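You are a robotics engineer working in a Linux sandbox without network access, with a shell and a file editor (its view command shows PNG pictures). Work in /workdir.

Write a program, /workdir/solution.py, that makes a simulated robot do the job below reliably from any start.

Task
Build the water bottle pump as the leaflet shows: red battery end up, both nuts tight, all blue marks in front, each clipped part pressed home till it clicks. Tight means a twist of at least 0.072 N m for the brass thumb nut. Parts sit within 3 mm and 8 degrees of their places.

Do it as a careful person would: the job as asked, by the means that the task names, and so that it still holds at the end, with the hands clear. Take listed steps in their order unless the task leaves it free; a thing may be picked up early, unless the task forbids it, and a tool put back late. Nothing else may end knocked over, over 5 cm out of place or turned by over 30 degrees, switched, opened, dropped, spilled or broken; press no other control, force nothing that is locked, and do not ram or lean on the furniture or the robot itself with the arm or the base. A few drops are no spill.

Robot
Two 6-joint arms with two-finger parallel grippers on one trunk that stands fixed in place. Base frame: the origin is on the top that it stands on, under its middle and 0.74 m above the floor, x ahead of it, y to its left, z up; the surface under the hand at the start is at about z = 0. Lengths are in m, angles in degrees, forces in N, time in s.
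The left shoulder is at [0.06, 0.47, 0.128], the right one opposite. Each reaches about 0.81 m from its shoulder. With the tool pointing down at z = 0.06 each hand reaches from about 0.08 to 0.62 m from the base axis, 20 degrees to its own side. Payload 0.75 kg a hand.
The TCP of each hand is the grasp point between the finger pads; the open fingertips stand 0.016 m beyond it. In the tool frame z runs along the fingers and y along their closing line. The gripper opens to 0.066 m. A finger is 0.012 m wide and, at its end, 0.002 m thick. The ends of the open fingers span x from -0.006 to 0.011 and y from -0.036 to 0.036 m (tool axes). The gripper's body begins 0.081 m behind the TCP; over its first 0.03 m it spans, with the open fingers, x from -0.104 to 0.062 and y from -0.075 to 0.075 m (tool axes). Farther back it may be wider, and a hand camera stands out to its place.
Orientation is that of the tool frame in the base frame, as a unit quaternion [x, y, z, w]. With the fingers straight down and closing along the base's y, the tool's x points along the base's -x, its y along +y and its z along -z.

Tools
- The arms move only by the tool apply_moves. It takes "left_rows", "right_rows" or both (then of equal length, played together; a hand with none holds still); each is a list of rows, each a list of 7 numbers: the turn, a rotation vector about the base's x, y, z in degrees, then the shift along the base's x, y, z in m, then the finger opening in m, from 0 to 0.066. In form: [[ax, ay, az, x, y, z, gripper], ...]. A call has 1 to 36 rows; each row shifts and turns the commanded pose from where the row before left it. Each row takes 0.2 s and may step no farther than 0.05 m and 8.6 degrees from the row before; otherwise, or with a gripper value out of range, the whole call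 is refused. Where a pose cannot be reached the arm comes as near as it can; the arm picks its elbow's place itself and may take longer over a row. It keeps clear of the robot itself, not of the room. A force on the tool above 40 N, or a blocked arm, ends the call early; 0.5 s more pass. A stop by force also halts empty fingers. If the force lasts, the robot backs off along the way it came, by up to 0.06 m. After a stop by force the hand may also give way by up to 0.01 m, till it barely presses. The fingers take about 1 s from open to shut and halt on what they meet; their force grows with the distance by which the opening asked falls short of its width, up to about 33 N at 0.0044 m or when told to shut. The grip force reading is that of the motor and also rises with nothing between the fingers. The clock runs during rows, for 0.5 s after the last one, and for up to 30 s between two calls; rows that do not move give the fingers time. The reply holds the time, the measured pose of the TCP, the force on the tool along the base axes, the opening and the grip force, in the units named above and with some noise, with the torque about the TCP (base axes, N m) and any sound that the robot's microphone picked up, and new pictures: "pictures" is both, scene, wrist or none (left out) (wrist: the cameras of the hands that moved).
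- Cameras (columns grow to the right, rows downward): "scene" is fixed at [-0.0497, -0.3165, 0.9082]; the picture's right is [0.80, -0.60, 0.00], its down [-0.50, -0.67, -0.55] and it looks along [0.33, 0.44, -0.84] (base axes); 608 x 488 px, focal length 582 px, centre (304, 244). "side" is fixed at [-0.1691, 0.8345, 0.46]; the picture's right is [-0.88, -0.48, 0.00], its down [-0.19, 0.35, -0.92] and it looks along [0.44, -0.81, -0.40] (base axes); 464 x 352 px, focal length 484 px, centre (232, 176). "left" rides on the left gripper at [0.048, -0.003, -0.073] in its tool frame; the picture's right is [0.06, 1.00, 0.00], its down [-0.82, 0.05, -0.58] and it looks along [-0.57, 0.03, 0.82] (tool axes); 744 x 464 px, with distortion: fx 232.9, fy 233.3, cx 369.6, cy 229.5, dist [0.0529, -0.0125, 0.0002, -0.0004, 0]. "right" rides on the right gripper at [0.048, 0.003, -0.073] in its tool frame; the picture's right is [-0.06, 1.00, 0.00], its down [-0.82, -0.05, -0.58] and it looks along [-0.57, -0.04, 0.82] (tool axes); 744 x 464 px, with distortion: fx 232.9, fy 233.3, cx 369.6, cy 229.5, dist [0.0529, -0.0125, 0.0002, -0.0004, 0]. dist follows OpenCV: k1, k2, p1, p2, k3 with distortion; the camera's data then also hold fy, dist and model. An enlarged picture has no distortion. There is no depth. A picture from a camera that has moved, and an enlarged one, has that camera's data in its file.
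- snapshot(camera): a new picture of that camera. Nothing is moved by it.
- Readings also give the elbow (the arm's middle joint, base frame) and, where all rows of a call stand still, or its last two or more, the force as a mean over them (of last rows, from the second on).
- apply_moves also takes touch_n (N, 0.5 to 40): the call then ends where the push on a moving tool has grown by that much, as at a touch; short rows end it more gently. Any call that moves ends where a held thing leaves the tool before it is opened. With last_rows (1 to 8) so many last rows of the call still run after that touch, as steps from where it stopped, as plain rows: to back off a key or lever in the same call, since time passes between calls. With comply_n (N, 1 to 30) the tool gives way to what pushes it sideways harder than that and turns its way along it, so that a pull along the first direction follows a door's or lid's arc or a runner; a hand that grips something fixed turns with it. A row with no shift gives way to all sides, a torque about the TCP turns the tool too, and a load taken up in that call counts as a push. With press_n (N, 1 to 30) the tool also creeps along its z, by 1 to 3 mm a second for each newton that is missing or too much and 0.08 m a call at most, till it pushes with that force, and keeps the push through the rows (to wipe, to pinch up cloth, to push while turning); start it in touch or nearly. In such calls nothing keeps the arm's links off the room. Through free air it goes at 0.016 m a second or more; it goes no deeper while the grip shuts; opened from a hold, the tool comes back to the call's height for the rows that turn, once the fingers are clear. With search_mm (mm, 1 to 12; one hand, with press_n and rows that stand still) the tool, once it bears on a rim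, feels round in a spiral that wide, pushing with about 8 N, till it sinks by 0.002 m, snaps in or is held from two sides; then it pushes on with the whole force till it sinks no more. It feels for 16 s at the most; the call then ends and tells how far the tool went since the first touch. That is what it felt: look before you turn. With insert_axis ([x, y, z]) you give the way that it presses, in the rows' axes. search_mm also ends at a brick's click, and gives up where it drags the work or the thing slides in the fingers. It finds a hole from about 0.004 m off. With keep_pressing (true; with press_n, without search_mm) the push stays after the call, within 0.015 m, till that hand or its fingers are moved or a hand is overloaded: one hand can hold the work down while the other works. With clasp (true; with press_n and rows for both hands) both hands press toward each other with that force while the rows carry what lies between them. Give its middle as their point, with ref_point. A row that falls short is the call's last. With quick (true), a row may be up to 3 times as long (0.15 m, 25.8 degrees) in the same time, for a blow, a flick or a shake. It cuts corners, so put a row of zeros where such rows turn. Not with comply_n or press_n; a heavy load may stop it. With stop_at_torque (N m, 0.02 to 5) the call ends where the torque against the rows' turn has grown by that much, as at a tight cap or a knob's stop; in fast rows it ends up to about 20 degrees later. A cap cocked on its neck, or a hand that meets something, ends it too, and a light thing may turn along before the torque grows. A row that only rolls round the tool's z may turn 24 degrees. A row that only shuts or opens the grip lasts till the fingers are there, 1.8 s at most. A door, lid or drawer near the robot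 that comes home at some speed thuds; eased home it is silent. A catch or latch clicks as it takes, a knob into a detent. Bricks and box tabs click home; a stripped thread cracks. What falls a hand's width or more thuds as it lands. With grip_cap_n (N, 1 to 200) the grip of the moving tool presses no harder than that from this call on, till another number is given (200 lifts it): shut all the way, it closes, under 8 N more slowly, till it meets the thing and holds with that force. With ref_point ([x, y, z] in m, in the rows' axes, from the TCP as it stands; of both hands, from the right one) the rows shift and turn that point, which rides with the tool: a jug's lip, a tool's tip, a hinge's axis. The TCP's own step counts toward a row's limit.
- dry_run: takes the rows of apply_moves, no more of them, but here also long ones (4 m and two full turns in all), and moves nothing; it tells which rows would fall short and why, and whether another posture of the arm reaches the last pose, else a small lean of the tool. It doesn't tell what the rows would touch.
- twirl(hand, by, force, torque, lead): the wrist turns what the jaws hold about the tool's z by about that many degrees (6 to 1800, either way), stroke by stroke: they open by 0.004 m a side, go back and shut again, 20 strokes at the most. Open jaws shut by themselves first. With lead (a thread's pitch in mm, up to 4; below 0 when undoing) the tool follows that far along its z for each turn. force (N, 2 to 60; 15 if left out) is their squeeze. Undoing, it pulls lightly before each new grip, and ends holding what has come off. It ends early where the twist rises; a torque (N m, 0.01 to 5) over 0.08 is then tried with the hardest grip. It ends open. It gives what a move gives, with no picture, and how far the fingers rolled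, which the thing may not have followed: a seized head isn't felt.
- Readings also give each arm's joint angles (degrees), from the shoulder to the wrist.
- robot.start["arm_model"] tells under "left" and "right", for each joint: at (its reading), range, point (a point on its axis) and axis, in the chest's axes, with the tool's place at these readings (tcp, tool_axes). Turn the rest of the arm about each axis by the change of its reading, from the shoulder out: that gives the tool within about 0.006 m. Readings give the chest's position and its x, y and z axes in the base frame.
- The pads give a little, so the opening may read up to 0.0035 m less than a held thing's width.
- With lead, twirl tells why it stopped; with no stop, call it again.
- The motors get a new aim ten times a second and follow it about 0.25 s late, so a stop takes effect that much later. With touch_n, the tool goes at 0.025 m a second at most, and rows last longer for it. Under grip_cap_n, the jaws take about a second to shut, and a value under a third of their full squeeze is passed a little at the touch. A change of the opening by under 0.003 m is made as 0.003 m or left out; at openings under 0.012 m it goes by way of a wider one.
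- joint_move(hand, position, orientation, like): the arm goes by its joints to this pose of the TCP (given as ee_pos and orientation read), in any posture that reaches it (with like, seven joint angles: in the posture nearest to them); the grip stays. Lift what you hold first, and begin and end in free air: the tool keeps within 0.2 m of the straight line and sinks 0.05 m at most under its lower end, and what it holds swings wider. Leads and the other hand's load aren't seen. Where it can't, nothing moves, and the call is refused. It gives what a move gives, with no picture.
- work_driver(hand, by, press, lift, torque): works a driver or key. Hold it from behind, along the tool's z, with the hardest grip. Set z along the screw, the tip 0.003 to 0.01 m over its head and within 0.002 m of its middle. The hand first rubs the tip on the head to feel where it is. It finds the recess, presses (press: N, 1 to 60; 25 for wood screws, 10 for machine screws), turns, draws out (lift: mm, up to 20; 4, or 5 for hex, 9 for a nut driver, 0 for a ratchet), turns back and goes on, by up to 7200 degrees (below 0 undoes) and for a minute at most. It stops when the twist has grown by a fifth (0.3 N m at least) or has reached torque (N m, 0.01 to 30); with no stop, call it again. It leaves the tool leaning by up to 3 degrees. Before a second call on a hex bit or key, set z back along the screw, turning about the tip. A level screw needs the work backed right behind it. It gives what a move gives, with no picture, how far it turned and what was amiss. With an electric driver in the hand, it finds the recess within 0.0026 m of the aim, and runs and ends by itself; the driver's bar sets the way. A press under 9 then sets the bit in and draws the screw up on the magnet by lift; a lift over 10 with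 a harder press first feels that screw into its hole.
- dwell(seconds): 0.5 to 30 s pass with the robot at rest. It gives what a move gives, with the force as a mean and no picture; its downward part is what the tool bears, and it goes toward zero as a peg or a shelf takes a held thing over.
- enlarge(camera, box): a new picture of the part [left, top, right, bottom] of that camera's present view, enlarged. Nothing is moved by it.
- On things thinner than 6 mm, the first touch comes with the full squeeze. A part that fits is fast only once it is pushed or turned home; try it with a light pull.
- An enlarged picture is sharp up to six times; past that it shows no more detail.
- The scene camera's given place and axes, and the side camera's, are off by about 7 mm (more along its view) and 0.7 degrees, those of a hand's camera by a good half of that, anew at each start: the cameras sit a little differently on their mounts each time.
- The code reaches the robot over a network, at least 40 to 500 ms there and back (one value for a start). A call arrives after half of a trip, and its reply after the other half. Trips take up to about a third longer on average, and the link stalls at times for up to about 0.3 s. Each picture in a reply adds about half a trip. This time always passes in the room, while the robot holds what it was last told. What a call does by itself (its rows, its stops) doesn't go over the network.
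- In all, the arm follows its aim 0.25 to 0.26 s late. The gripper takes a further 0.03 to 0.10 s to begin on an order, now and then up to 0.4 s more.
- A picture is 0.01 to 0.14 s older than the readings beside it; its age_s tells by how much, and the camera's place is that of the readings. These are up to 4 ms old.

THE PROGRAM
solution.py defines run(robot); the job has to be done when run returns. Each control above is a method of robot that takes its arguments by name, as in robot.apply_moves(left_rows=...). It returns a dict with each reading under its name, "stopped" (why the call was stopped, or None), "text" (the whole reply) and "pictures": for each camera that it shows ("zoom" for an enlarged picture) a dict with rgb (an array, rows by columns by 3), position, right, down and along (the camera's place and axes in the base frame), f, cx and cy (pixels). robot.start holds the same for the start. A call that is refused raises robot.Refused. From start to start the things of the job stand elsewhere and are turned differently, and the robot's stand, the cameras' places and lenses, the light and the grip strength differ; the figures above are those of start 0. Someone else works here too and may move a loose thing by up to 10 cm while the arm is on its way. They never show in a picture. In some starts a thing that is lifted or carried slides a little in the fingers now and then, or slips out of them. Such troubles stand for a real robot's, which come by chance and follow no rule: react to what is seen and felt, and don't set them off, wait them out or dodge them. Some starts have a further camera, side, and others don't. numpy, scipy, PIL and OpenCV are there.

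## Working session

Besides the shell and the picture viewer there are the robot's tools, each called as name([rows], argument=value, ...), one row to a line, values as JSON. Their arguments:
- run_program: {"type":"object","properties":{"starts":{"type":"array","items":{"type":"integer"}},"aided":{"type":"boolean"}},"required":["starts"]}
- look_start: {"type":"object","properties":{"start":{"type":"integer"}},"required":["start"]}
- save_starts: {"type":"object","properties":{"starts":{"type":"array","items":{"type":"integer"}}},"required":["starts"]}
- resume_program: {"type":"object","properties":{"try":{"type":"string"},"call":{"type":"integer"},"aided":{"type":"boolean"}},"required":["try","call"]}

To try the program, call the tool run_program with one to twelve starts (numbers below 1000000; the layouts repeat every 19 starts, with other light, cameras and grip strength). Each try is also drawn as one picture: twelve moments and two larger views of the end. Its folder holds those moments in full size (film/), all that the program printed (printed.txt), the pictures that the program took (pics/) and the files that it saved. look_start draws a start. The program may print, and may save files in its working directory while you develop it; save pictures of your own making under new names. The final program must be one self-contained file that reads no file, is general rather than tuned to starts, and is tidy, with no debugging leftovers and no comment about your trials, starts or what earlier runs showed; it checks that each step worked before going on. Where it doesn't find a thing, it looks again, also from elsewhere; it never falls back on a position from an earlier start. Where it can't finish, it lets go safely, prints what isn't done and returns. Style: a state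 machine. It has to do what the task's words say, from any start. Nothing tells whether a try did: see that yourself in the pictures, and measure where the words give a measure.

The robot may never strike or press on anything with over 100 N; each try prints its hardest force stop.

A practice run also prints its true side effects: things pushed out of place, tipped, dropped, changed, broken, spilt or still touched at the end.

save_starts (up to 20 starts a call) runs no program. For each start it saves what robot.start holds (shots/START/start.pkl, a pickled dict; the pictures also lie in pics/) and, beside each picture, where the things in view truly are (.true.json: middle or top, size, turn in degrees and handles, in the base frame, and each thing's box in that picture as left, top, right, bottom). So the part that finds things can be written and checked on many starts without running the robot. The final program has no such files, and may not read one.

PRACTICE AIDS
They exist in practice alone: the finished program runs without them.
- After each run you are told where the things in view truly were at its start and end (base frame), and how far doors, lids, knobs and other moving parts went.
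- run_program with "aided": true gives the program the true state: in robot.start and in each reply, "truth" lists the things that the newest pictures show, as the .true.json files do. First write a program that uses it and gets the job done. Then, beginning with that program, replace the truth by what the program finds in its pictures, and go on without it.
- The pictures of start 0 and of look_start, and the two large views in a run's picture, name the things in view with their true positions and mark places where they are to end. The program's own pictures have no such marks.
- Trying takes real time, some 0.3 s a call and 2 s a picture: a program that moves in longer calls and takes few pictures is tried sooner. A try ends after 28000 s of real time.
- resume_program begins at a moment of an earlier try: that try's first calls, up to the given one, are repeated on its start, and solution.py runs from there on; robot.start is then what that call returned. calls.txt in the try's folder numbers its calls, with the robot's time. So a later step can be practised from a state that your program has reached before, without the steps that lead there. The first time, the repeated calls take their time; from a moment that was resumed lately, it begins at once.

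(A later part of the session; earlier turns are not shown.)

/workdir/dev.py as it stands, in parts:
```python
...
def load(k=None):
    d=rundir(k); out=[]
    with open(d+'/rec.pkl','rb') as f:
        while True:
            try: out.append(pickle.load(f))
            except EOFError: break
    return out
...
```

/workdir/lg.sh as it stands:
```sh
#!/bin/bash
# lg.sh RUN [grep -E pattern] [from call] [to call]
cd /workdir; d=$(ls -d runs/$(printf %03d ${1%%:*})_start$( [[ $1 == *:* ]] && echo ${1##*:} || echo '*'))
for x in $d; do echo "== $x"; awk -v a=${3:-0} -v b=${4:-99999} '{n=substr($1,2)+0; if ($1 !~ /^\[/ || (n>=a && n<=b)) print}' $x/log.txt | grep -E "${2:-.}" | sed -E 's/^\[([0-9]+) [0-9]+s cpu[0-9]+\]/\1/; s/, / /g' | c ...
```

run_program(starts=[38,39,40,60,43,63,45,47,48,50,54,56])

```text
start 38: the program ran to its end; ended at 1864 s after 1007 calls; force stops 0; side effects: none; picture: runs/033_start38/film.png
truly, at the start (base frame, m): red valve middle [0.343, 0.182, 0.017], turned -21.0 degrees; blue battery middle [0.297, 0.214, 0.042], turned 35.0 degrees; white spacer middle [0.31, 0.25, 0.043], turned -90.0 degrees; white spacer middle [0.31, 0.31, 0.043], turned -90.0 degrees; green circuit board middle [0.395, 0.25, 0.027], turned -90.0 degrees; blue lamp ring middle [0.327, -0.161, 0.013], turned -132.0 degrees; pump head middle [0.277, 0.409, 0.016], turned -47.0 degrees; pump motor middle [0.408, 0.337, 0.021], turned -145.0 degrees; brass thumb nut middle [0.24, -0.015, 0.014], turned -90.0 degrees; brass thumb nut middle [0.24, -0.07, 0.014], turned -90.0 degrees; black pump shell middle [0.437, -0.036, 0.038], turned 108.0 degrees; grey pump lid middle [0.312, -0.068, 0.022], turned -74.0 degrees; silver key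 middle [0.165, -0.171, 0.008], turned 10.0 degrees; steel spout middle [0.461, -0.191, 0.013], turned -1.0 degrees; tea towel middle [0.291, 0.532, 0.02], its own corners [[0.404, 0.457, 0.029], [0.404, 0.606, 0.005], [0.19, 0.606, 0.005], [0.182, 0.461, 0.024]], 25% lying open; white towel tub middle [0.293, 0.53, 0.025], turned -90.0 degrees
truly, at the end (base frame, m): red valve middle [0.345, 0.096, 0.057], turned -155.0 degrees; blue battery middle [0.345, 0.069, 0.082], turned -159.0 degrees; white spacer middle [0.345, 0.052, 0.082], turned -148.0 degrees; white spacer middle [0.345, 0.12, 0.082], turned 26.0 degrees; green circuit board middle [0.344, 0.086, 0.121], turned -90.0 degrees; blue lamp ring middle [0.346, 0.069, 0.153], turned 35.0 degrees; pump head middle [0.345, 0.096, 0.066], turned 125.0 degrees; pump motor middle [0.345, 0.096, 0.092], turned 53.0 degrees; brass thumb nut middle [0.346, 0.119, 0.123], turned -107.0 degrees; brass thumb nut middle [0.345, 0.051, 0.123], turned -111.0 degrees; black pump shell middle [0.345, 0.085, 0.09], turned -90.0 degrees; grey pump lid middle [0.345, 0.085, 0.145], turned -90.0 degrees; silver key middle [0.345, 0.069, 0.16], turned -125.0 degrees; steel spout middle [0.345, 0.144, 0.177], turned -90.0 degrees; tea towel middle [0.291, 0.532, 0.02], its own corners [[0.404, 0.457, 0.029], [0.404, 0.606, 0.005], [0.19, 0.606, 0.005], [0.182, 0.461, 0.024]], 25% lying open; white towel tub middle [0.293, 0.53, 0.025], turned -90.0 degrees

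start 39: the program ran to its end; ended at 1898 s after 1018 calls; force stops 0; side effects: none; picture: runs/033_start39/film.png
truly, at the start (base frame, m): red valve middle [0.258, 0.033, 0.017], turned 173.0 degrees; blue battery middle [0.3, 0.205, 0.042], turned 109.0 degrees; white spacer middle [0.31, 0.25, 0.043], turned -90.0 degrees; white spacer middle [0.31, 0.31, 0.043], turned -90.0 degrees; green circuit board middle [0.395, 0.25, 0.027], turned -90.0 degrees; blue lamp ring middle [0.354, -0.236, 0.009], turned 103.0 degrees; pump head middle [0.203, 0.235, 0.02], turned -34.0 degrees; pump motor middle [0.422, 0.345, 0.021], turned -33.0 degrees; brass thumb nut middle [0.269, -0.051, 0.014], turned 146.0 degrees; brass thumb nut middle [0.256, -0.093, 0.014], turned -54.0 degrees; black pump shell middle [0.453, 0.046, 0.038], turned 82.0 degrees; grey pump lid middle [0.32, -0.05, 0.022], turned -90.0 degrees; silver key middle [0.279, -0.147, 0.017], turned -37.0 degrees; steel spout middle [0.465, -0.122, 0.013], turned -98.0 degrees; pump base middle [0.345, 0.085, 0.067], turned -90.0 degrees; pump parts board middle [0.325, 0.085, 0.026], turned -90.0 degrees
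truly, at the end (base frame, m): red valve middle [0.345, 0.096, 0.057], turned -80.0 degrees; blue battery middle [0.346, 0.07, 0.082], turned -114.0 degrees; white spacer middle [0.346, 0.051, 0.082], turned -139.0 degrees; white spacer middle [0.345, 0.119, 0.082], turned 30.0 degrees; green circuit board middle [0.345, 0.084, 0.121], turned -89.0 degrees; blue lamp ring middle [0.345, 0.07, 0.153], turned -78.0 degrees; pump head middle [0.345, 0.096, 0.066], turned 119.0 degrees; pump motor middle [0.345, 0.096, 0.092], turned 80.0 degrees; brass thumb nut middle [0.346, 0.051, 0.123], turned 112.0 degrees; brass thumb nut middle [0.344, 0.119, 0.123], turned 17.0 degrees; black pump shell middle [0.345, 0.085, 0.09], turned -91.0 degrees; grey pump lid middle [0.345, 0.085, 0.145], turned -90.0 degrees; silver key middle [0.345, 0.069, 0.16], turned -141.0 degrees; steel spout middle [0.345, 0.144, 0.177], turned -89.0 degrees; tea towel middle [0.291, 0.532, 0.02], its own corners [[0.404, 0.457, 0.029], [0.404, 0.606, 0.005], [0.19, 0.606, 0.005], [0.182, 0.461, 0.024]], 25% lying open; white towel tub middle [0.293, 0.53, 0.025], turned -90.0 degrees

start 40: the program ran to its end; ended at 1822 s after 912 calls; force stops 0; side effects: none; picture: runs/033_start40/film.png
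truly, at the start (base frame, m): red valve middle [0.284, 0.089, 0.017], turned -16.0 degrees; blue battery middle [0.296, 0.21, 0.042], turned -46.0 degrees; white spacer middle [0.31, 0.25, 0.043], turned -90.0 degrees; white spacer middle [0.31, 0.31, 0.043], turned -90.0 degrees; green circuit board middle [0.395, 0.25, 0.027], turned -90.0 degrees; blue lamp ring middle [0.352, -0.177, 0.013], turned 150.0 degrees; pump head middle [0.253, 0.183, 0.02], turned 93.0 degrees; pump motor middle [0.231, 0.431, 0.012], turned -140.0 degrees; brass thumb nut middle [0.24, -0.015, 0.014], turned -90.0 degrees; brass thumb nut middle [0.238, -0.114, 0.014], turned -102.0 degrees; black pump shell middle [0.447, -0.019, 0.038], turned -28.0 degrees; grey pump lid middle [0.32, -0.05, 0.022], turned -90.0 degrees; silver key middle [0.167, -0.127, 0.008], turned 61.0 degrees; steel spout middle [0.469, -0.115, 0.011], turned 142.0 degrees; pump base middle [0.345, 0.085, 0.067], turned -90.0 degrees; pump parts board middle [0.325, 0.085, 0.026], turned -90.0 degrees
truly, at the end (base frame, m): red valve middle [0.345, 0.097, 0.057], turned 74.0 degrees; blue battery middle [0.345, 0.07, 0.082], turned 120.0 degrees; white spacer middle [0.345, 0.119, 0.082], turned 29.0 degrees; white spacer middle [0.345, 0.051, 0.082], turned -150.0 degrees; green circuit board middle [0.345, 0.085, 0.121], turned -91.0 degrees; blue lamp ring middle [0.346, 0.07, 0.153], turned -135.0 degrees; pump head middle [0.345, 0.097, 0.066], turned -115.0 degrees; pump motor middle [0.345, 0.097, 0.092], turned -141.0 degrees; brass thumb nut middle [0.345, 0.12, 0.123], turned -33.0 degrees; brass thumb nut middle [0.345, 0.052, 0.123], turned 64.0 degrees; black pump shell middle [0.345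, 0.086, 0.09], turned -92.0 degrees; grey pump lid middle [0.345, 0.086, 0.145], turned -92.0 degrees; silver key middle [0.345, 0.07, 0.16], turned 88.0 degrees; steel spout middle [0.346, 0.144, 0.177], turned -90.0 degrees; tea towel middle [0.291, 0.532, 0.02], its own corners [[0.404, 0.457, 0.029], [0.404, 0.606, 0.005], [0.19, 0.606, 0.005], [0.182, 0.461, 0.024]], 25% lying open; white towel tub middle [0.293, 0.53, 0.025], turned -90.0 degrees

start 60: the program ran to its end; ended at 1804 s after 898 calls; force stops 0; side effects: none; picture: runs/033_start60/film.png
truly, at the start (base frame, m): red valve middle [0.394, 0.338, 0.017], turned -26.0 degrees; blue battery middle [0.328, 0.196, 0.042], turned 158.0 degrees; white spacer middle [0.31, 0.25, 0.043], turned -90.0 degrees; white spacer middle [0.31, 0.31, 0.043], turned -90.0 degrees; green circuit board middle [0.395, 0.25, 0.027], turned -90.0 degrees; blue lamp ring middle [0.146, -0.161, 0.004], turned 96.0 degrees; pump head middle [0.355, 0.365, 0.02], turned 75.0 degrees; pump motor middle [0.262, 0.137, 0.021], turned -40.0 degrees; brass thumb nut middle [0.24, -0.015, 0.014], turned -90.0 degrees; brass thumb nut middle [0.24, -0.07, 0.014], turned -90.0 degrees; black pump shell middle [0.415, -0.016, 0.038], turned 169.0 degrees; grey pump lid middle [0.304, -0.076, 0.022], turned 100.0 degrees; silver key middle [0.215, -0.138, 0.017], turned 42.0 degrees; steel spout middle [0.401, -0.114, 0.016], turned 142.0 degrees; pump base middle [0.345, 0.085, 0.067], turned -90.0 degrees; pump parts board middle [0.325, 0.085, 0.026], turned -90.0 degrees
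truly, at the end (base frame, m): red valve middle [0.346, 0.095, 0.057], turned -101.0 degrees; blue battery middle [0.345, 0.069, 0.082], turned 117.0 degrees; white spacer middle [0.345, 0.119, 0.082], turned 34.0 degrees; white spacer middle [0.345, 0.05, 0.082], turned -154.0 degrees; green circuit board middle [0.345, 0.084, 0.121], turned -90.0 degrees; blue lamp ring middle [0.345, 0.069, 0.153], turned -130.0 degrees; pump head middle [0.345, 0.096, 0.066], turned -171.0 degrees; pump motor middle [0.345, 0.096, 0.092], turned 112.0 degrees; brass thumb nut middle [0.345, 0.051, 0.123], turned 51.0 degrees; brass thumb nut middle [0.345, 0.119, 0.123], turned -130.0 degrees; black pump shell middle [0.345, 0.085, 0.09], turned -90.0 degrees; grey pump lid middle [0.345, 0.085, 0.145], turned -90.0 degrees; silver key middle [0.345, 0.069, 0.16], turned 15.0 degrees; steel spout middle [0.345, 0.143, 0.177], turned -89.0 degrees; tea towel middle [0.291, 0.532, 0.02], its own corners [[0.404, 0.457, 0.029], [0.404, 0.606, 0.005], [0.19, 0.606, 0.005], [0.182, 0.461, 0.024]], 25% lying open; white towel tub middle [0.293, 0.53, 0.025], turned -90.0 degrees

start 43: the program ran to its end; ended at 1610 s after 889 calls; force stops 0; side effects: none; picture: runs/033_start43/film.png
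truly, at the start (base frame, m): red valve middle [0.363, 0.371, 0.017], turned -19.0 degrees; blue battery middle [0.292, 0.212, 0.042], turned -64.0 degrees; white spacer middle [0.31, 0.25, 0.043], turned -90.0 degrees; white spacer middle [0.31, 0.31, 0.043], turned -90.0 degrees; green circuit board middle [0.395, 0.25, 0.027], turned -90.0 degrees; blue lamp ring middle [0.284, -0.13, 0.013], turned 31.0 degrees; pump head middle [0.246, 0.022, 0.02], turned -10.0 degrees; pump motor middle [0.285, 0.126, 0.021], turned -13.0 degrees; brass thumb nut middle [0.248, -0.044, 0.014], turned 90.0 degrees; brass thumb nut middle [0.233, -0.11, 0.014], turned 2.0 degrees; black pump shell middle [0.404, -0.034, 0.038], turned 83.0 degrees; grey pump lid middle [0.32, -0.05, 0.022], turned -90.0 degrees; silver key middle [0.309, -0.234, 0.007], turned -78.0 degrees; steel spout middle [0.434, -0.143, 0.015], turned 120.0 degrees; pump base middle [0.345, 0.085, 0.067], turned -90.0 degrees; pump parts board middle [0.325, 0.085, 0.026], turned -90.0 degrees
truly, at the end (base frame, m): red valve middle [0.346, 0.096, 0.057], turned -94.0 degrees; blue battery middle [0.346, 0.07, 0.082], turned -69.0 degrees; white spacer middle [0.346, 0.05, 0.082], turned -136.0 degrees; white spacer middle [0.346, 0.119, 0.082], turned -154.0 degrees; green circuit board middle [0.345, 0.084, 0.121], turned -91.0 degrees; blue lamp ring middle [0.345, 0.068, 0.153], turned 18.0 degrees; pump head middle [0.346, 0.096, 0.066], turned 20.0 degrees; pump motor middle [0.346, 0.096, 0.092], turned 88.0 degrees; brass thumb nut middle [0.346, 0.051, 0.123], turned 21.0 degrees; brass thumb nut middle [0.346, 0.119, 0.123], turned -172.0 degrees; black pump shell middle [0.346, 0.085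, 0.09], turned -93.0 degrees; grey pump lid middle [0.346, 0.085, 0.145], turned -93.0 degrees; silver key middle [0.345, 0.069, 0.16], turned 79.0 degrees; steel spout middle [0.349, 0.144, 0.177], turned -93.0 degrees; tea towel middle [0.291, 0.532, 0.02], its own corners [[0.404, 0.457, 0.029], [0.404, 0.606, 0.005], [0.19, 0.606, 0.005], [0.182, 0.461, 0.024]], 25% lying open; white towel tub middle [0.293, 0.53, 0.025], turned -90.0 degrees

start 63: the program ran to its end; ended at 1412 s after 760 calls; force stops 0; side effects: wp nut is still touched; picture: runs/033_start63/film.png
truly, at the start (base frame, m): red valve middle [0.202, 0.203, 0.017], turned 159.0 degrees; blue battery middle [0.334, 0.154, 0.042], turned 174.0 degrees; white spacer middle [0.31, 0.2, 0.043], turned -90.0 degrees; white spacer middle [0.31, 0.26, 0.043], turned -90.0 degrees; green circuit board middle [0.395, 0.2, 0.027], turned -90.0 degrees; blue lamp ring middle [0.185, -0.221, 0.011], turned 117.0 degrees; pump head middle [0.148, 0.351, 0.011], turned 178.0 degrees; pump motor middle [0.246, 0.0, 0.021], turned 163.0 degrees; brass thumb nut middle [0.247, -0.109, 0.014], turned 171.0 degrees; brass thumb nut middle [0.259, -0.173, 0.014], turned -151.0 degrees; black pump shell middle [0.448, -0.11, 0.038], turned 12.0 degrees; grey pump lid middle [0.32, -0.1, 0.022], turned -90.0 degrees; silver key middle [0.315, -0.269, 0.017], turned 114.0 degrees; steel spout middle [0.394, -0.203, 0.016], turned -166.0 degrees; pump base middle [0.345, 0.035, 0.067], turned -90.0 degrees; pump parts board middle [0.325, 0.035, 0.026], turned -90.0 degrees
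truly, at the end (base frame, m): red valve middle [0.28, 0.513, 0.169], turned 137.0 degrees; blue battery middle [0.283, 0.487, 0.194], turned -112.0 degrees; white spacer middle [0.277, 0.536, 0.195], turned -133.0 degrees; white spacer middle [0.285, 0.468, 0.196], turned -24.0 degrees; green circuit board middle [0.282, 0.503, 0.234], turned -84.0 degrees; blue lamp ring middle [0.185, -0.221, 0.011], turned 118.0 degrees; pump head middle [0.279, 0.513, 0.179], turned 59.0 degrees; pump motor middle [0.281, 0.513, 0.205], turned 73.0 degrees; brass thumb nut middle [0.287, 0.469, 0.239], turned -112.0 degrees; brass thumb nut middle [0.28, 0.537, 0.235], turned -92.0 degrees; black pump shell middle [0.448, -0.11, 0.038], turned 12.0 degrees; grey pump lid middle [0.32, -0.1, 0.022], turned -90.0 degrees; silver key middle [0.315, -0.269, 0.017], turned 114.0 degrees; steel spout middle [0.394, -0.204, 0.015], turned -165.0 degrees; pump base middle [0.281, 0.502, 0.18], turned -84.0 degrees; tea towel middle [0.291, 0.482, 0.02], its own corners [[0.404, 0.407, 0.029], [0.404, 0.556, 0.005], [0.19, 0.556, 0.005], [0.182, 0.411, 0.024]], 25% lying open
Not finished (the pump is not where it should be). Not fitted: nut, shell, lid, spout, ring, key

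start 45: the program ran to its end; ended at 1691 s after 875 calls; force stops 0; side effects: none; picture: runs/033_start45/film.png
truly, at the start (base frame, m): red valve middle [0.404, 0.315, 0.017], turned 127.0 degrees; blue battery middle [0.29, 0.137, 0.042], turned -116.0 degrees; white spacer middle [0.31, 0.25, 0.043], turned -90.0 degrees; white spacer middle [0.31, 0.31, 0.043], turned -90.0 degrees; green circuit board middle [0.395, 0.25, 0.027], turned -90.0 degrees; blue lamp ring middle [0.323, -0.301, 0.004], turned 163.0 degrees; pump head middle [0.244, 0.074, 0.02], turned -178.0 degrees; pump motor middle [0.259, 0.244, 0.021], turned -21.0 degrees; brass thumb nut middle [0.24, -0.015, 0.014], turned -90.0 degrees; brass thumb nut middle [0.224, -0.076, 0.014], turned -135.0 degrees; black pump shell middle [0.456, 0.117, 0.038], turned -76.0 degrees; grey pump lid middle [0.32, -0.05, 0.022], turned -90.0 degrees; silver key middle [0.198, -0.15, 0.017], turned -23.0 degrees; steel spout middle [0.468, -0.162, 0.01], turned -102.0 degrees; pump base middle [0.345, 0.085, 0.067], turned -90.0 degrees; pump parts board middle [0.325, 0.085, 0.026], turned -90.0 degrees
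truly, at the end (base frame, m): red valve middle [0.346, 0.095, 0.057], turned 113.0 degrees; blue battery middle [0.345, 0.069, 0.082], turned -161.0 degrees; white spacer middle [0.345, 0.05, 0.082], turned -137.0 degrees; white spacer middle [0.346, 0.118, 0.082], turned -153.0 degrees; green circuit board middle [0.345, 0.083, 0.121], turned -92.0 degrees; blue lamp ring middle [0.345, 0.069, 0.153], turned 26.0 degrees; pump head middle [0.345, 0.095, 0.066], turned 90.0 degrees; pump motor middle [0.345, 0.095, 0.092], turned 77.0 degrees; brass thumb nut middle [0.346, 0.118, 0.123], turned -123.0 degrees; brass thumb nut middle [0.345, 0.05, 0.123], turned -28.0 degrees; black pump shell middle [0.345, 0.084, 0.09], turned -92.0 degrees; grey pump lid middle [0.345, 0.084, 0.145], turned -92.0 degrees; silver key middle [0.345, 0.068, 0.16], turned -71.0 degrees; steel spout middle [0.348, 0.143, 0.177], turned -92.0 degrees; tea towel middle [0.291, 0.532, 0.02], its own corners [[0.404, 0.457, 0.029], [0.404, 0.606, 0.005], [0.19, 0.606, 0.005], [0.182, 0.461, 0.024]], 25% lying open; white towel tub middle [0.293, 0.53, 0.025], turned -90.0 degrees

start 47: the program ran to its end; ended at 1120 s after 552 calls; force stops 0; side effects: wp base tipped; picture: runs/033_start47/film.png
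truly, at the start (base frame, m): red valve middle [0.177, 0.25, 0.008], turned -149.0 degrees; blue battery middle [0.321, 0.109, 0.042], turned 141.0 degrees; white spacer middle [0.31, 0.2, 0.043], turned -90.0 degrees; white spacer middle [0.31, 0.26, 0.043], turned -90.0 degrees; green circuit board middle [0.395, 0.2, 0.027], turned -90.0 degrees; blue lamp ring middle [0.331, -0.219, 0.013], turned -88.0 degrees; pump head middle [0.261, 0.005, 0.02], turned 124.0 degrees; pump motor middle [0.364, 0.132, 0.021], turned 130.0 degrees; brass thumb nut middle [0.24, -0.065, 0.014], turned -90.0 degrees; brass thumb nut middle [0.25, -0.166, 0.014], turned -104.0 degrees; black pump shell middle [0.446, -0.096, 0.038], turned -176.0 degrees; grey pump lid middle [0.329, -0.1, 0.022], turned -94.0 degrees; silver key middle [0.315, -0.297, 0.008], turned 66.0 degrees; steel spout middle [0.481, -0.177, 0.011], turned 131.0 degrees; pump base middle [0.345, 0.035, 0.067], turned -90.0 degrees; pump parts board middle [0.325, 0.035, 0.026], turned -90.0 degrees
truly, at the end (base frame, m): red valve middle [0.26, 0.066, 0.035], turned -85.0 degrees; blue battery middle [0.228, 0.093, 0.018], turned 106.0 degrees; white spacer middle [0.24, 0.039, 0.026], turned 103.0 degrees; white spacer middle [0.15, 0.083, 0.006], turned 95.0 degrees; green circuit board middle [0.189, 0.062, 0.031], turned 111.0 degrees; blue lamp ring middle [0.331, -0.219, 0.013], turned -88.0 degrees; pump head middle [0.251, 0.064, 0.033], turned -40.0 degrees; pump motor middle [0.226, 0.06, 0.028], turned -79.0 degrees; brass thumb nut middle [0.197, 0.032, 0.018], turned 98.0 degrees; brass thumb nut middle [0.25, -0.166, 0.014], turned -104.0 degrees; black pump shell middle [0.446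, -0.096, 0.038], turned -176.0 degrees; grey pump lid middle [0.329, -0.1, 0.022], turned -94.0 degrees; silver key middle [0.315, -0.297, 0.008], turned 66.0 degrees; steel spout middle [0.481, -0.177, 0.011], turned 131.0 degrees; tea towel middle [0.291, 0.482, 0.02], its own corners [[0.404, 0.407, 0.029], [0.404, 0.556, 0.005], [0.19, 0.556, 0.005], [0.182, 0.411, 0.024]], 25% lying open; white towel tub middle [0.293, 0.48, 0.025], turned -90.0 degrees
Not finished (stopped in row 21 (left hand): the held thing left the tool; the commanded pose is now the measured one). Not fitted: nut, nut, shell, lid, spout, ring, key

start 48: the program ran to its end; ended at 1956 s after 1100 calls; force stops 0; side effects: none; picture: runs/033_start48/film.png
truly, at the start (base frame, m): red valve middle [0.343, 0.157, 0.017], turned 37.0 degrees; blue battery middle [0.31, 0.185, 0.042], turned -90.0 degrees; white spacer middle [0.31, 0.25, 0.043], turned -90.0 degrees; white spacer middle [0.31, 0.31, 0.043], turned -90.0 degrees; green circuit board middle [0.395, 0.25, 0.027], turned -90.0 degrees; blue lamp ring middle [0.102, -0.135, 0.004], turned 158.0 degrees; pump head middle [0.302, 0.38, 0.02], turned 174.0 degrees; pump motor middle [0.257, 0.386, 0.021], turned 13.0 degrees; brass thumb nut middle [0.258, 0.003, 0.014], turned -179.0 degrees; brass thumb nut middle [0.239, -0.124, 0.014], turned -177.0 degrees; black pump shell middle [0.42, -0.071, 0.038], turned 25.0 degrees; grey pump lid middle [0.32, -0.05, 0.022], turned -90.0 degrees; silver key middle [0.277, -0.15, 0.017], turned 124.0 degrees; steel spout middle [0.382, -0.186, 0.016], turned 142.0 degrees; pump base middle [0.345, 0.085, 0.067], turned -90.0 degrees; pump parts board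 middle [0.325, 0.085, 0.026], turned -90.0 degrees
truly, at the end (base frame, m): red valve middle [0.346, 0.095, 0.058], turned -9.0 degrees; blue battery middle [0.345, 0.069, 0.082], turned 47.0 degrees; white spacer middle [0.345, 0.119, 0.082], turned 42.0 degrees; white spacer middle [0.345, 0.051, 0.082], turned -152.0 degrees; green circuit board middle [0.344, 0.085, 0.121], turned -90.0 degrees; blue lamp ring middle [0.346, 0.068, 0.153], turned -139.0 degrees; pump head middle [0.345, 0.096, 0.066], turned -82.0 degrees; pump motor middle [0.345, 0.096, 0.092], turned 84.0 degrees; black pump shell middle [0.345, 0.085, 0.09], turned -91.0 degrees; grey pump lid middle [0.345, 0.085, 0.145], turned -91.0 degrees; silver key middle [0.345, 0.069, 0.16], turned -119.0 degrees; steel spout middle [0.345, 0.143, 0.177], turned -90.0 degrees; tea towel middle [0.291, 0.532, 0.02], its own corners [[0.404, 0.457, 0.029], [0.404, 0.606, 0.005], [0.19, 0.606, 0.005], [0.182, 0.461, 0.024]], 25% lying open; white towel tub middle [0.293, 0.53, 0.025], turned -90.0 degrees; teal vegetable brush middle [0.287, 0.736, 0.012], turned -178.0 degrees; green staff t-shirt middle [0.588, 0.398, 0.048], its own corners (two of the hem, then the upper outer ends) [[0.682, 0.406, 0.008], [0.578, 0.379, 0.006], [0.668, 0.527, 0.016], [0.657, 0.338, 0.005]], the middle of its top edge [0.477, 0.43, 0.008], 12% lying open

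start 50: the program ran to its end; ended at 1236 s after 662 calls; force stops 0; side effects: wp nut is still touched; picture: runs/033_start50/film.png
truly, at the start (base frame, m): red valve middle [0.278, 0.197, 0.017], turned -72.0 degrees; blue battery middle [0.31, 0.135, 0.042], turned -90.0 degrees; white spacer middle [0.31, 0.2, 0.043], turned -90.0 degrees; white spacer middle [0.31, 0.26, 0.043], turned -90.0 degrees; green circuit board middle [0.395, 0.2, 0.027], turned -90.0 degrees; blue lamp ring middle [0.118, -0.203, 0.004], turned -168.0 degrees; pump head middle [0.163, 0.354, 0.013], turned -127.0 degrees; pump motor middle [0.208, 0.133, 0.021], turned -57.0 degrees; brass thumb nut middle [0.24, -0.065, 0.014], turned -90.0 degrees; brass thumb nut middle [0.24, -0.12, 0.014], turned -90.0 degrees; black pump shell middle [0.433, -0.13, 0.038], turned -178.0 degrees; grey pump lid middle [0.32, -0.1, 0.022], turned -90.0 degrees; silver key middle [0.321, -0.291, 0.008], turned -176.0 degrees; steel spout middle [0.385, -0.215, 0.016], turned -171.0 degrees; pump base middle [0.345, 0.035, 0.067], turned -90.0 degrees; pump parts board middle [0.325, 0.035, 0.026], turned -90.0 degrees
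truly, at the end (base frame, m): red valve middle [0.264, 0.452, 0.162], turned 126.0 degrees; blue battery middle [0.274, 0.466, 0.192], turned 59.0 degrees; white spacer middle [0.238, 0.439, 0.181], turned 162.0 degrees; white spacer middle [0.293, 0.475, 0.199], turned -122.0 degrees; green circuit board middle [0.254, 0.457, 0.227], turned 33.0 degrees; blue lamp ring middle [0.118, -0.203, 0.004], turned -168.0 degrees; pump head middle [0.261, 0.451, 0.171], turned 64.0 degrees; pump motor middle [0.253, 0.451, 0.196], turned -157.0 degrees; brass thumb nut middle [0.28, 0.474, 0.239], turned -114.0 degrees; brass thumb nut middle [0.225, 0.438, 0.219], turned -143.0 degrees; black pump shell middle [0.433, -0.13, 0.038], turned -178.0 degrees; grey pump lid middle [0.32, -0.1, 0.022], turned -90.0 degrees; silver key middle [0.321, -0.291, 0.008], turned -176.0 degrees; steel spout middle [0.385, -0.215, 0.016], turned -171.0 degrees; pump base middle [0.269, 0.457, 0.175], turned 33.0 degrees; tea towel middle [0.291, 0.482, 0.02], its own corners [[0.404, 0.407, 0.029], [0.404, 0.556, 0.005], [0.19, 0.556, 0.005], [0.182, 0.411, 0.024]], 25% lying open
Not finished (the pump is not where it should be). Not fitted: nut, shell, lid, spout, ring, key

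start 54: the program ran to its end; ended at 1683 s after 819 calls; force stops 0; side effects: none; picture: runs/033_start54/film.png
truly, at the start (base frame, m): red valve middle [0.362, 0.17, 0.017], turned -103.0 degrees; blue battery middle [0.291, 0.173, 0.042], turned 65.0 degrees; white spacer middle [0.31, 0.25, 0.043], turned -90.0 degrees; white spacer middle [0.31, 0.31, 0.043], turned -90.0 degrees; green circuit board middle [0.395, 0.25, 0.027], turned -90.0 degrees; blue lamp ring middle [0.35, -0.227, 0.012], turned -68.0 degrees; pump head middle [0.14, 0.346, 0.011], turned -77.0 degrees; pump motor middle [0.271, 0.116, 0.021], turned 1.0 degrees; brass thumb nut middle [0.264, -0.018, 0.014], turned 3.0 degrees; brass thumb nut middle [0.26, -0.098, 0.014], turned 44.0 degrees; black pump shell middle [0.444, 0.083, 0.038], turned 77.0 degrees; grey pump lid middle [0.32, -0.05, 0.022], turned -90.0 degrees; silver key middle [0.265, -0.136, 0.017], turned -27.0 degrees; steel spout middle [0.469, -0.097, 0.011], turned -99.0 degrees; pump base middle [0.345, 0.085, 0.067], turned -90.0 degrees; pump parts board middle [0.325, 0.085, 0.026], turned -90.0 degrees
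truly, at the end (base frame, m): red valve middle [0.344, 0.103, 0.06], turned 138.0 degrees; blue battery middle [0.343, 0.083, 0.088], turned -156.0 degrees; white spacer middle [0.344, 0.129, 0.08], turned 28.0 degrees; white spacer middle [0.343, 0.062, 0.092], turned 27.0 degrees; green circuit board middle [0.342, 0.102, 0.125], turned -92.0 degrees; blue lamp ring middle [0.35, -0.229, 0.011], turned -69.0 degrees; pump head middle [0.344, 0.104, 0.068], turned 161.0 degrees; pump motor middle [0.344, 0.109, 0.093], turned 95.0 degrees; brass thumb nut middle [0.342, 0.07, 0.132], turned -50.0 degrees; brass thumb nut middle [0.343, 0.137, 0.12], turned 145.0 degrees; black pump shell middle [0.135, -0.006, 0.047], turned -1.0 degrees; grey pump lid middle [0.316, -0.053, 0.022], turned -90.0 degrees; silver key middle [0.265, -0.136, 0.017], turned -27.0 degrees; steel spout middle [0.469, -0.098, 0.011], turned -99.0 degrees; tea towel middle [0.291, 0.532, 0.02], its own corners [[0.404, 0.457, 0.029], [0.404, 0.606, 0.005], [0.19, 0.606, 0.005], [0.182, 0.461, 0.024]], 25% lying open; white towel tub middle [0.293, 0.53, 0.025], turned -90.0 degrees
Not finished (the pump is not where it should be). Not fitted: shell, lid, spout, ring, key

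start 56: the program ran to its end; ended at 1624 s after 772 calls; force stops 0; side effects: none; picture: runs/033_start56/film.png
truly, at the start (base frame, m): red valve middle [0.264, 0.114, 0.017], turned -128.0 degrees; blue battery middle [0.31, 0.135, 0.042], turned -90.0 degrees; white spacer middle [0.31, 0.2, 0.043], turned -90.0 degrees; white spacer middle [0.31, 0.26, 0.043], turned -90.0 degrees; green circuit board middle [0.395, 0.2, 0.027], turned -90.0 degrees; blue lamp ring middle [0.316, -0.284, 0.01], turned 106.0 degrees; pump head middle [0.284, 0.051, 0.02], turned 11.0 degrees; pump motor middle [0.195, 0.182, 0.021], turned 28.0 degrees; brass thumb nut middle [0.24, -0.065, 0.014], turned -90.0 degrees; brass thumb nut middle [0.24, -0.12, 0.014], turned -90.0 degrees; black pump shell middle [0.458, -0.015, 0.038], turned 96.0 degrees; grey pump lid middle [0.332, -0.149, 0.022], turned -55.0 degrees; silver key middle [0.204, -0.176, 0.017], turned -95.0 degrees; steel spout middle [0.439, -0.129, 0.016], turned -114.0 degrees; pump base middle [0.345, 0.035, 0.067], turned -90.0 degrees; pump parts board middle [0.325, 0.035, 0.026], turned -90.0 degrees
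truly, at the end (base frame, m): red valve middle [0.346, 0.046, 0.057], turned -37.0 degrees; blue battery middle [0.344, 0.02, 0.082], turned -63.0 degrees; white spacer middle [0.344, 0.001, 0.082], turned -45.0 degrees; white spacer middle [0.346, 0.069, 0.082], turned 46.0 degrees; green circuit board middle [0.345, 0.035, 0.121], turned -92.0 degrees; blue lamp ring middle [0.316, -0.284, 0.01], turned 107.0 degrees; pump head middle [0.345, 0.047, 0.066], turned -61.0 degrees; pump motor middle [0.345, 0.047, 0.092], turned -106.0 degrees; brass thumb nut middle [0.346, 0.07, 0.123], turned -3.0 degrees; brass thumb nut middle [0.344, 0.002, 0.123], turned 89.0 degrees; black pump shell middle [0.116, -0.009, 0.047], turned 55.0 degrees; grey pump lid middle [0.332, -0.149, 0.022], turned -55.0 degrees; silver key middle [0.204, -0.176, 0.017], turned -95.0 degrees; steel spout middle [0.441, -0.129, 0.015], turned -114.0 degrees; tea towel middle [0.291, 0.482, 0.02], its own corners [[0.404, 0.407, 0.029], [0.404, 0.556, 0.005], [0.19, 0.556, 0.005], [0.182, 0.411, 0.024]], 25% lying open; white towel tub middle [0.293, 0.48, 0.025], turned -90.0 degrees
Not finished (the shell's blue mark is not to be seen). Not fitted: shell, lid, spout, ring, key
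```

```bash
cd /workdir && cp -r src src_ctx9a && python3 sm.py 33 | cut -c1-700; cat /tmp/t11a.txt /tmp/t11b.txt
```

```text
dead 0 shoves [34 18  5] cpu [ 5.  13.4 22. ]
dead 0 shoves [38] cpu [ 3.   5.6 17. ]Traceback (most recent call last):
  File "/workdir/sm.py", line 21, in <module>
    if w[0]=='gauge' and float(w[4])<.35: out.append(f'{n} gauge {w[1]} {w[4]}')
                         ~~~~~^^^^^^
ValueError: could not convert string to float: '0.62]'
```

```bash
cd /workdir && sed -i "s/float(w\[4\])<.35: out.append(f'{n} gauge {w\[1\]} {w\[4\]}')/float(w[5])<.35: out.append(f'{n} gauge {w[1]} {w[5]}')/" sm.py && python3 sm.py 33 | cut -c1-620
```

```text
== 38 (L0) calls 1006 snaps 6 at None: 293 sunk motor #1 1.265; 597 sunk nut #4 5.087; 818 RESULT lid 0.314 
== 39 (L1) calls 1017 snaps 6 at None: 394 sunk spacer #3 -0.124; 621 sunk nut #3 4.926; 629 RESULT nut 0.32; 681 shove shell; 967 sunk ring #1 0.37 
== 40 (L2) calls 911 snaps 6 at None: 219 [motor] left arm has fallen short 
== 43 (L5) calls 888 snaps 6 at None: 344 sunk spacer #1 -0.137 
== 45 (L7) calls 874 snaps 6 at None: 556 shove shell 
== 47 (L9) calls 551 snaps 2 at nut: 368 sunk spacer #1 0.262; 456 sunk nut #1 7.015; 462 [nut] pump is not where it should be; 473 [nut] pump is not where it should be; 484 [nut] pump is not where it should be; 495 [nut] pump is not where it should be; 508 [nut] pump is not where it should be; 519 [nut] pump is not where it should be; 531 [nut] pump is not where it should be; 543 [nut] pump is not where it should be; 546 giving_up; 548 [nut]  21 (left hand): held thing left tool; 550 giving_up 
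== 48 (L10) calls 1099 snaps 6 at None: 220 [motor] left arm has fallen short; 234 [motor] left arm has fallen short; 248 [motor] left arm has fallen short; 262 [motor] left arm has fallen short; 679 shove shell; 833 sunk shell #8 4.779; 834 [shell] shell does not go into its seat; 1038 sunk ring #1 0.558 
== 50 (L12) calls 660 snaps 2 at nut: 446 [nut] nut was not where it was expected; 606 [nut]  15 (left hand): torque grew by amount asked; 616 [nut] pump is not where it should be; 623 [nut] pump is not where it should be; 630 [nut] pump is not where it should be; 637 [nut] pump is not where it should be; 644 [nut] pump is not where it should be; 651 [nut] pump is not where it should be; 658 [nut] pump is not where it should be; 660 giving_up 
== 54 (L16) calls 818 snaps 2 at shell: 312 sunk motor #1 1.177; 661 shove shell; 678 shove shell; 737 [shell] pump is not where it should be; 748 [shell] pump is not where it should be; 759 [shell] pump is not where it should be; 770 [shell] pump is not where it should be; 781 [shell] pump is not where it should be; 792 [shell] pump is not where it should be; 803 [shell] pump is not where it should be; 806 giving_up 
== 56 (L18) calls 771 snaps 2 at shell: 529 sunk nut #1 4.384; 599 shove shell; 646 [shell] shell has been moved; 673 [shell] shell's blue mark is not to be seen; 694 [shell] shell's blue mark is not to be seen; 713 [shell] shell's blue mark is not to be seen; 731 [shell] shell's blue mark is not to be seen; 750 [shell] shell's blue mark is not to be seen; 769 [shell] shell's blue mark is not to be seen; 771 giving_up 
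== 60 (L3) calls 897 snaps 6 at None: 300 sunk spacer #1 0.107; 442 sunk nut #2 4.195; 852 sunk ring #2 0.511 
== 63 (L6) calls 759 snaps 2 at nut: 169 [head] head has been moved; 178 [head] head was not where it was expected; 400 sunk spacer #1 -0.115; 631 [nut] right hand has met something; 693 sunk nut #4 4.034; 718 [nut]  7 (left hand): torque grew by amount asked; 727 [nut] pump is not where it should be; 733 [nut] pump is not where it should be; 739 [nut] pump is not where it should be; 745 [nut] pump is not where it should be; 751 [nut] pump is not where it should be; 757 [nut] pump is not where it should be; 759 giving_up 
```

```bash
cd /workdir && W=150 ./lg.sh 33:50 "" 570 617 | cut -c1-150
```

```text
== runs/033_start50
571 STATE checking nut 
577 pump 0.623 676 [-0.01 0.09 0.52 0.36 1.05 0.2] [0.0 0.0 -1.47 -0.44 -1.16 -0.05]
577 RESULT nut 0.555 [-5.94 0.91 0.0 0.48 -0.18 3.39]
577 STATE screwing nut 
581   approach 20.0 [0.49 -0.25 -1.92] [-0.28 0.26 -0.33] [4.7 -7.5 2.9]
582   approach 14.0 [0.87 -0.07 1.29] [-0.05 0.37 -0.22] [5.7 -7.4 2.3]
583   approach 9.5 [0.58 0.38 0.39] [0.3 0.47 -0.24] [7.2 -10.2 3.0]
584   approach 5.0 [0.32 0.54 -0.31] [0.3 0.47 -0.27] [6.5 -9.4 2.4]
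585   centre [1.87 1.62 2.72] 0.324 [4.2 -5.8 0.4]
586   centre [0.28 1.61 1.58] 0.406 [2.5 -3.8 0.3]
587   centre [0.06 0.2 3.77] 0.343 [-0.2 1.8 -2.5]
588   centre [0.28 0.46 3.57] 0.416 [-2.8 4.4 -1.6]
589   centre [-0.4 -0.33 5.74] 0.759 [1.3 -0.2 0.3]
590   centre [0.05 0.38 3.66] 0.446 [-4.8 7.8 -3.1]
592    > apply_moves {'stop_at_torque': 0.18} None ["left joints allow a turn about the tool's z of: [0.0 -340.0]"]
592   stroke 167.307 [0.2 -2.24 3.16] [3.5 -6.1 8.7] [0.12 0.03 0.04] 12.5 
594   centre [-1.71 -0.41 -1.17] 0.658 [-2.1 5.1 -3.0]
595   centre [0.94 -0.44 0.09] 0.085 [1.8 -3.1 0.9]
597    > apply_moves {'stop_at_torque': 0.18} None ["left joints allow a turn about the tool's z of: [0.0 -340.0]"]
597   stroke 167.299 [0.28 -0.98 -0.83] [1.2 -2.1 1.0] [0.03 0.08 0.08] 13.5 
599   centre [-0.06 -1.64 -1.25] 0.411 [4.5 -7.2 1.3]
600   centre [0.11 -0.41 -2.42] 0.425 [4.1 -6.7 2.0]
602    > apply_moves {'stop_at_torque': 0.18} None ["left joints allow a turn about the tool's z of: [0.0 -340.0]"]
602   stroke 167.35 [0.42 0.54 -3.21] [-0.3 1.9 0.5] [-0.03 -0.15 0.09] 12.5 
604   centre [0.71 0.08 -1.52] 0.428 [5.7 -6.8 1.0]
606    > apply_moves {'stop_at_torque': 0.18} stopped in row 15 (left hand): the torque grew by the amount asked; the commanded pose is now the measur
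606 TROUBLE stopped in row 15 (left hand): the torque grew by the amount asked; the commanded pose is now the measured one
606 STATE recovering nut 
607    > dwell {'seconds': 0.5} None []
609    > dwell {'seconds': 0.5} None []
609 STATE checking nut 
610    > joint_move {'hand': 'left'} None []
616 pump 0.087 701 [-0.01 -0.01 0.88 -2.25 -1.68 -0.18] [0.0 0.0 -0.95 -0.07 -0.11 0.2]
616 TROUBLE the pump is not where it should be
616 STATE recovering nut 
617    > dwell {'seconds': 0.5} None []
```

```bash
cd /workdir && W=150 ./lg.sh 33:63 "" 692 727 | cut -c1-150
```

```text
== runs/033_start63
692   sink 4.0 [0.18 -0.56 3.99] [4.8 5.8 7.8] 
693   sink 6.5 [0.74 -0.2 4.03] [1.9 2.1 8.6] 
693 sunk nut 4 4.034
693 STATE releasing nut 
695 STATE checking nut 
701 pump 0.528 708 [-0.03 0.05 1.84 0.29 0.45 0.21] [0.0 0.0 -1.24 0.01 1.09 -0.19]
701 RESULT nut 0.485 [0.42 -1.02 0.01 -0.44 -0.12 4.48]
701 STATE screwing nut 
704   approach 20.0 [2.15 -0.32 -0.74] [0.24 0.33 -0.18] [7.2 -9.9 2.4]
705   approach 14.0 [1.26 0.62 -0.84] [0.25 0.44 -0.12] [6.2 -9.7 2.0]
706   approach 9.5 [1.5 0.53 -0.84] [0.25 0.32 -0.04] [6.6 -10.1 2.1]
707   approach 5.0 [0.79 1.25 -1.14] [0.25 0.43 -0.08] [6.5 -10.6 2.8]
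708   centre [1.8 1.95 2.97] 0.29 [6.3 -8.3 1.4]
709   centre [-0.65 2.06 1.42] 0.681 [-0.1 0.5 -1.0]
710   centre [0.0 0.38 0.22] 0.403 [0.3 0.0 -1.7]
712    > apply_moves {'stop_at_torque': 0.18} None ["left joints allow a turn about the tool's z of: [0.0 -340.0]"]
712   stroke 167.327 [0.08 -1.91 0.43] [3.4 -6.3 5.1] [0.12 0.04 0.06] 13.5 
714   centre [-1.07 -0.9 4.72] 0.379 [-2.4 5.1 -2.2]
715   centre [0.11 -1.75 2.43] 0.444 [5.0 -7.1 0.8]
716   centre [-0.66 0.57 -1.35] 0.443 [1.7 -3.9 -0.4]
718    > apply_moves {'stop_at_torque': 0.18} stopped in row 7 (left hand): the torque grew by the amount asked; the commanded pose is now the measure
718 TROUBLE stopped in row 7 (left hand): the torque grew by the amount asked; the commanded pose is now the measured one
718 STATE recovering nut 
719    > dwell {'seconds': 0.5} None []
721    > dwell {'seconds': 0.5} None []
721 STATE checking nut 
722    > joint_move {'hand': 'left'} None []
727 pump 0.074 678 [-0.0 -0.03 0.78 1.81 -2.11 -0.22] [0.0 0.0 0.6 0.3 1.54 0.21]
727 TROUBLE the pump is not where it should be
727 STATE recovering nut 
```

```bash
cd /workdir && export OMP_NUM_THREADS=1 OPENBLAS_NUM_THREADS=1 && python3 - <<'EOF'
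from dev import *
for r,n in (('33:50',606),('33:63',718)):
    R=load(r)
    for k in range(n-2,n+3):
        name,kw,x=R[k];print(r,k,name,len(kw.get('left_rows',[])),x['left_ee_pos'],x['left_joint angles'][-1],x['left_contact_force'],x['left_ft_torque'],x['left_grip_width'])
# torque before and after each free stroke
for d in sorted(glob.glob('runs/03[23]*')):
    R=load(d);o=[]
    for k,(name,kw,x) in enumerate(R):
        if 'stop_at_torque' in kw:
            h='left' if 'left_rows' in kw else 'right';o.append((h,R[k-1][2][h+'_ft_torque'][2],x[h+'_ft_torque'][2]))
    print(d[5:],*[f"{h} {np.mean([a[1] for a in o if a[0]==h]):.3f} {np.mean([a[2] for a in o if a[0]==h]):.3f} max {np.max([a[2] for a in o if a[0]==h]):.2f}" for h in sorted({a[0] for a in o})])
EOF
```

```text
33:50 604 apply_moves 16 [0.3451, 0.0031, 0.1399] 167.2 [5.7, -6.8, 1.0] [0.05, 0.08, -0.05] 0.0235
33:50 605 apply_moves 2 [0.3449, 0.0032, 0.1389] 167.5 [5.4, -9.6, 3.5] [0.15, -0.02, -0.03] 0.0135
33:50 606 apply_moves 17 [0.346, 0.0051, 0.1399] -81.7 [3.0, -3.7, -0.2] [0.0, 0.05, -0.07] 0.0135
33:50 607 dwell 0 [0.346, 0.0051, 0.1399] -81.5 [2.1, -4.5, 0.7] [-0.03, 0.0, -0.1] 0.0135
33:50 608 apply_moves 5 [0.3462, 0.0051, 0.1543] -81.4 [-5.6, 9.6, -5.4] [-0.13, -0.03, -0.04] 0.0135
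33:63 716 apply_moves 17 [0.3442, 0.0038, 0.1381] 167.3 [1.7, -3.9, -0.4] [0.0, -0.04, -0.03] 0.0234
33:63 717 apply_moves 2 [0.3442, 0.0045, 0.138] 168.0 [4.1, -4.6, 0.6] [0.18, 0.03, -0.01] 0.0125
33:63 718 apply_moves 17 [0.3456, 0.0044, 0.1386] 73.4 [-3.8, 5.9, -0.4] [-0.13, -0.03, -0.08] 0.0127
33:63 719 dwell 0 [0.3456, 0.0044, 0.1386] 73.5 [-3.8, 5.2, -0.8] [-0.11, -0.06, -0.05] 0.0127
33:63 720 apply_moves 5 [0.3461, 0.0043, 0.151] 73.5 [-6.2, 9.6, -5.2] [-0.12, -0.02, 0.03] 0.0127
032_start31 left -0.043 0.055 max 0.08
032_start32 left -0.039 0.052 max 0.07
032_start33 left -0.041 0.057 max 0.10
032_start34 left -0.052 0.072 max 0.10
032_start35 left -0.028 0.053 max 0.09
032_start36 left -0.060 0.080 max 0.11 right -0.043 0.047 max 0.07
032_start37 left -0.033 0.070 max 0.09 right -0.042 0.052 max 0.07
032_start41 left -0.047 0.068 max 0.11
032_start42 left -0.038 0.047 max 0.08 right -0.038 0.065 max 0.08
032_start44 left -0.046 0.068 max 0.10
032_start46 left -0.037 0.070 max 0.12
032_start49 left -0.037 0.074 max 0.10
033_start38 left -0.045 0.063 max 0.10
033_start39 left -0.058 0.059 max 0.09
033_start40 left -0.036 0.062 max 0.09
033_start43 left -0.053 0.061 max 0.10
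033_start45 left -0.053 0.068 max 0.10
033_start47
033_start48 left -0.050 0.057 max 0.09
033_start50 left -0.052 0.054 max 0.10
033_start54 left -0.034 0.049 max 0.08
033_start56 left -0.028 0.063 max 0.09 right -0.055 0.062 max 0.09
033_start60 left -0.059 0.045 max 0.08
033_start63 left -0.049 0.046 max 0.08
```

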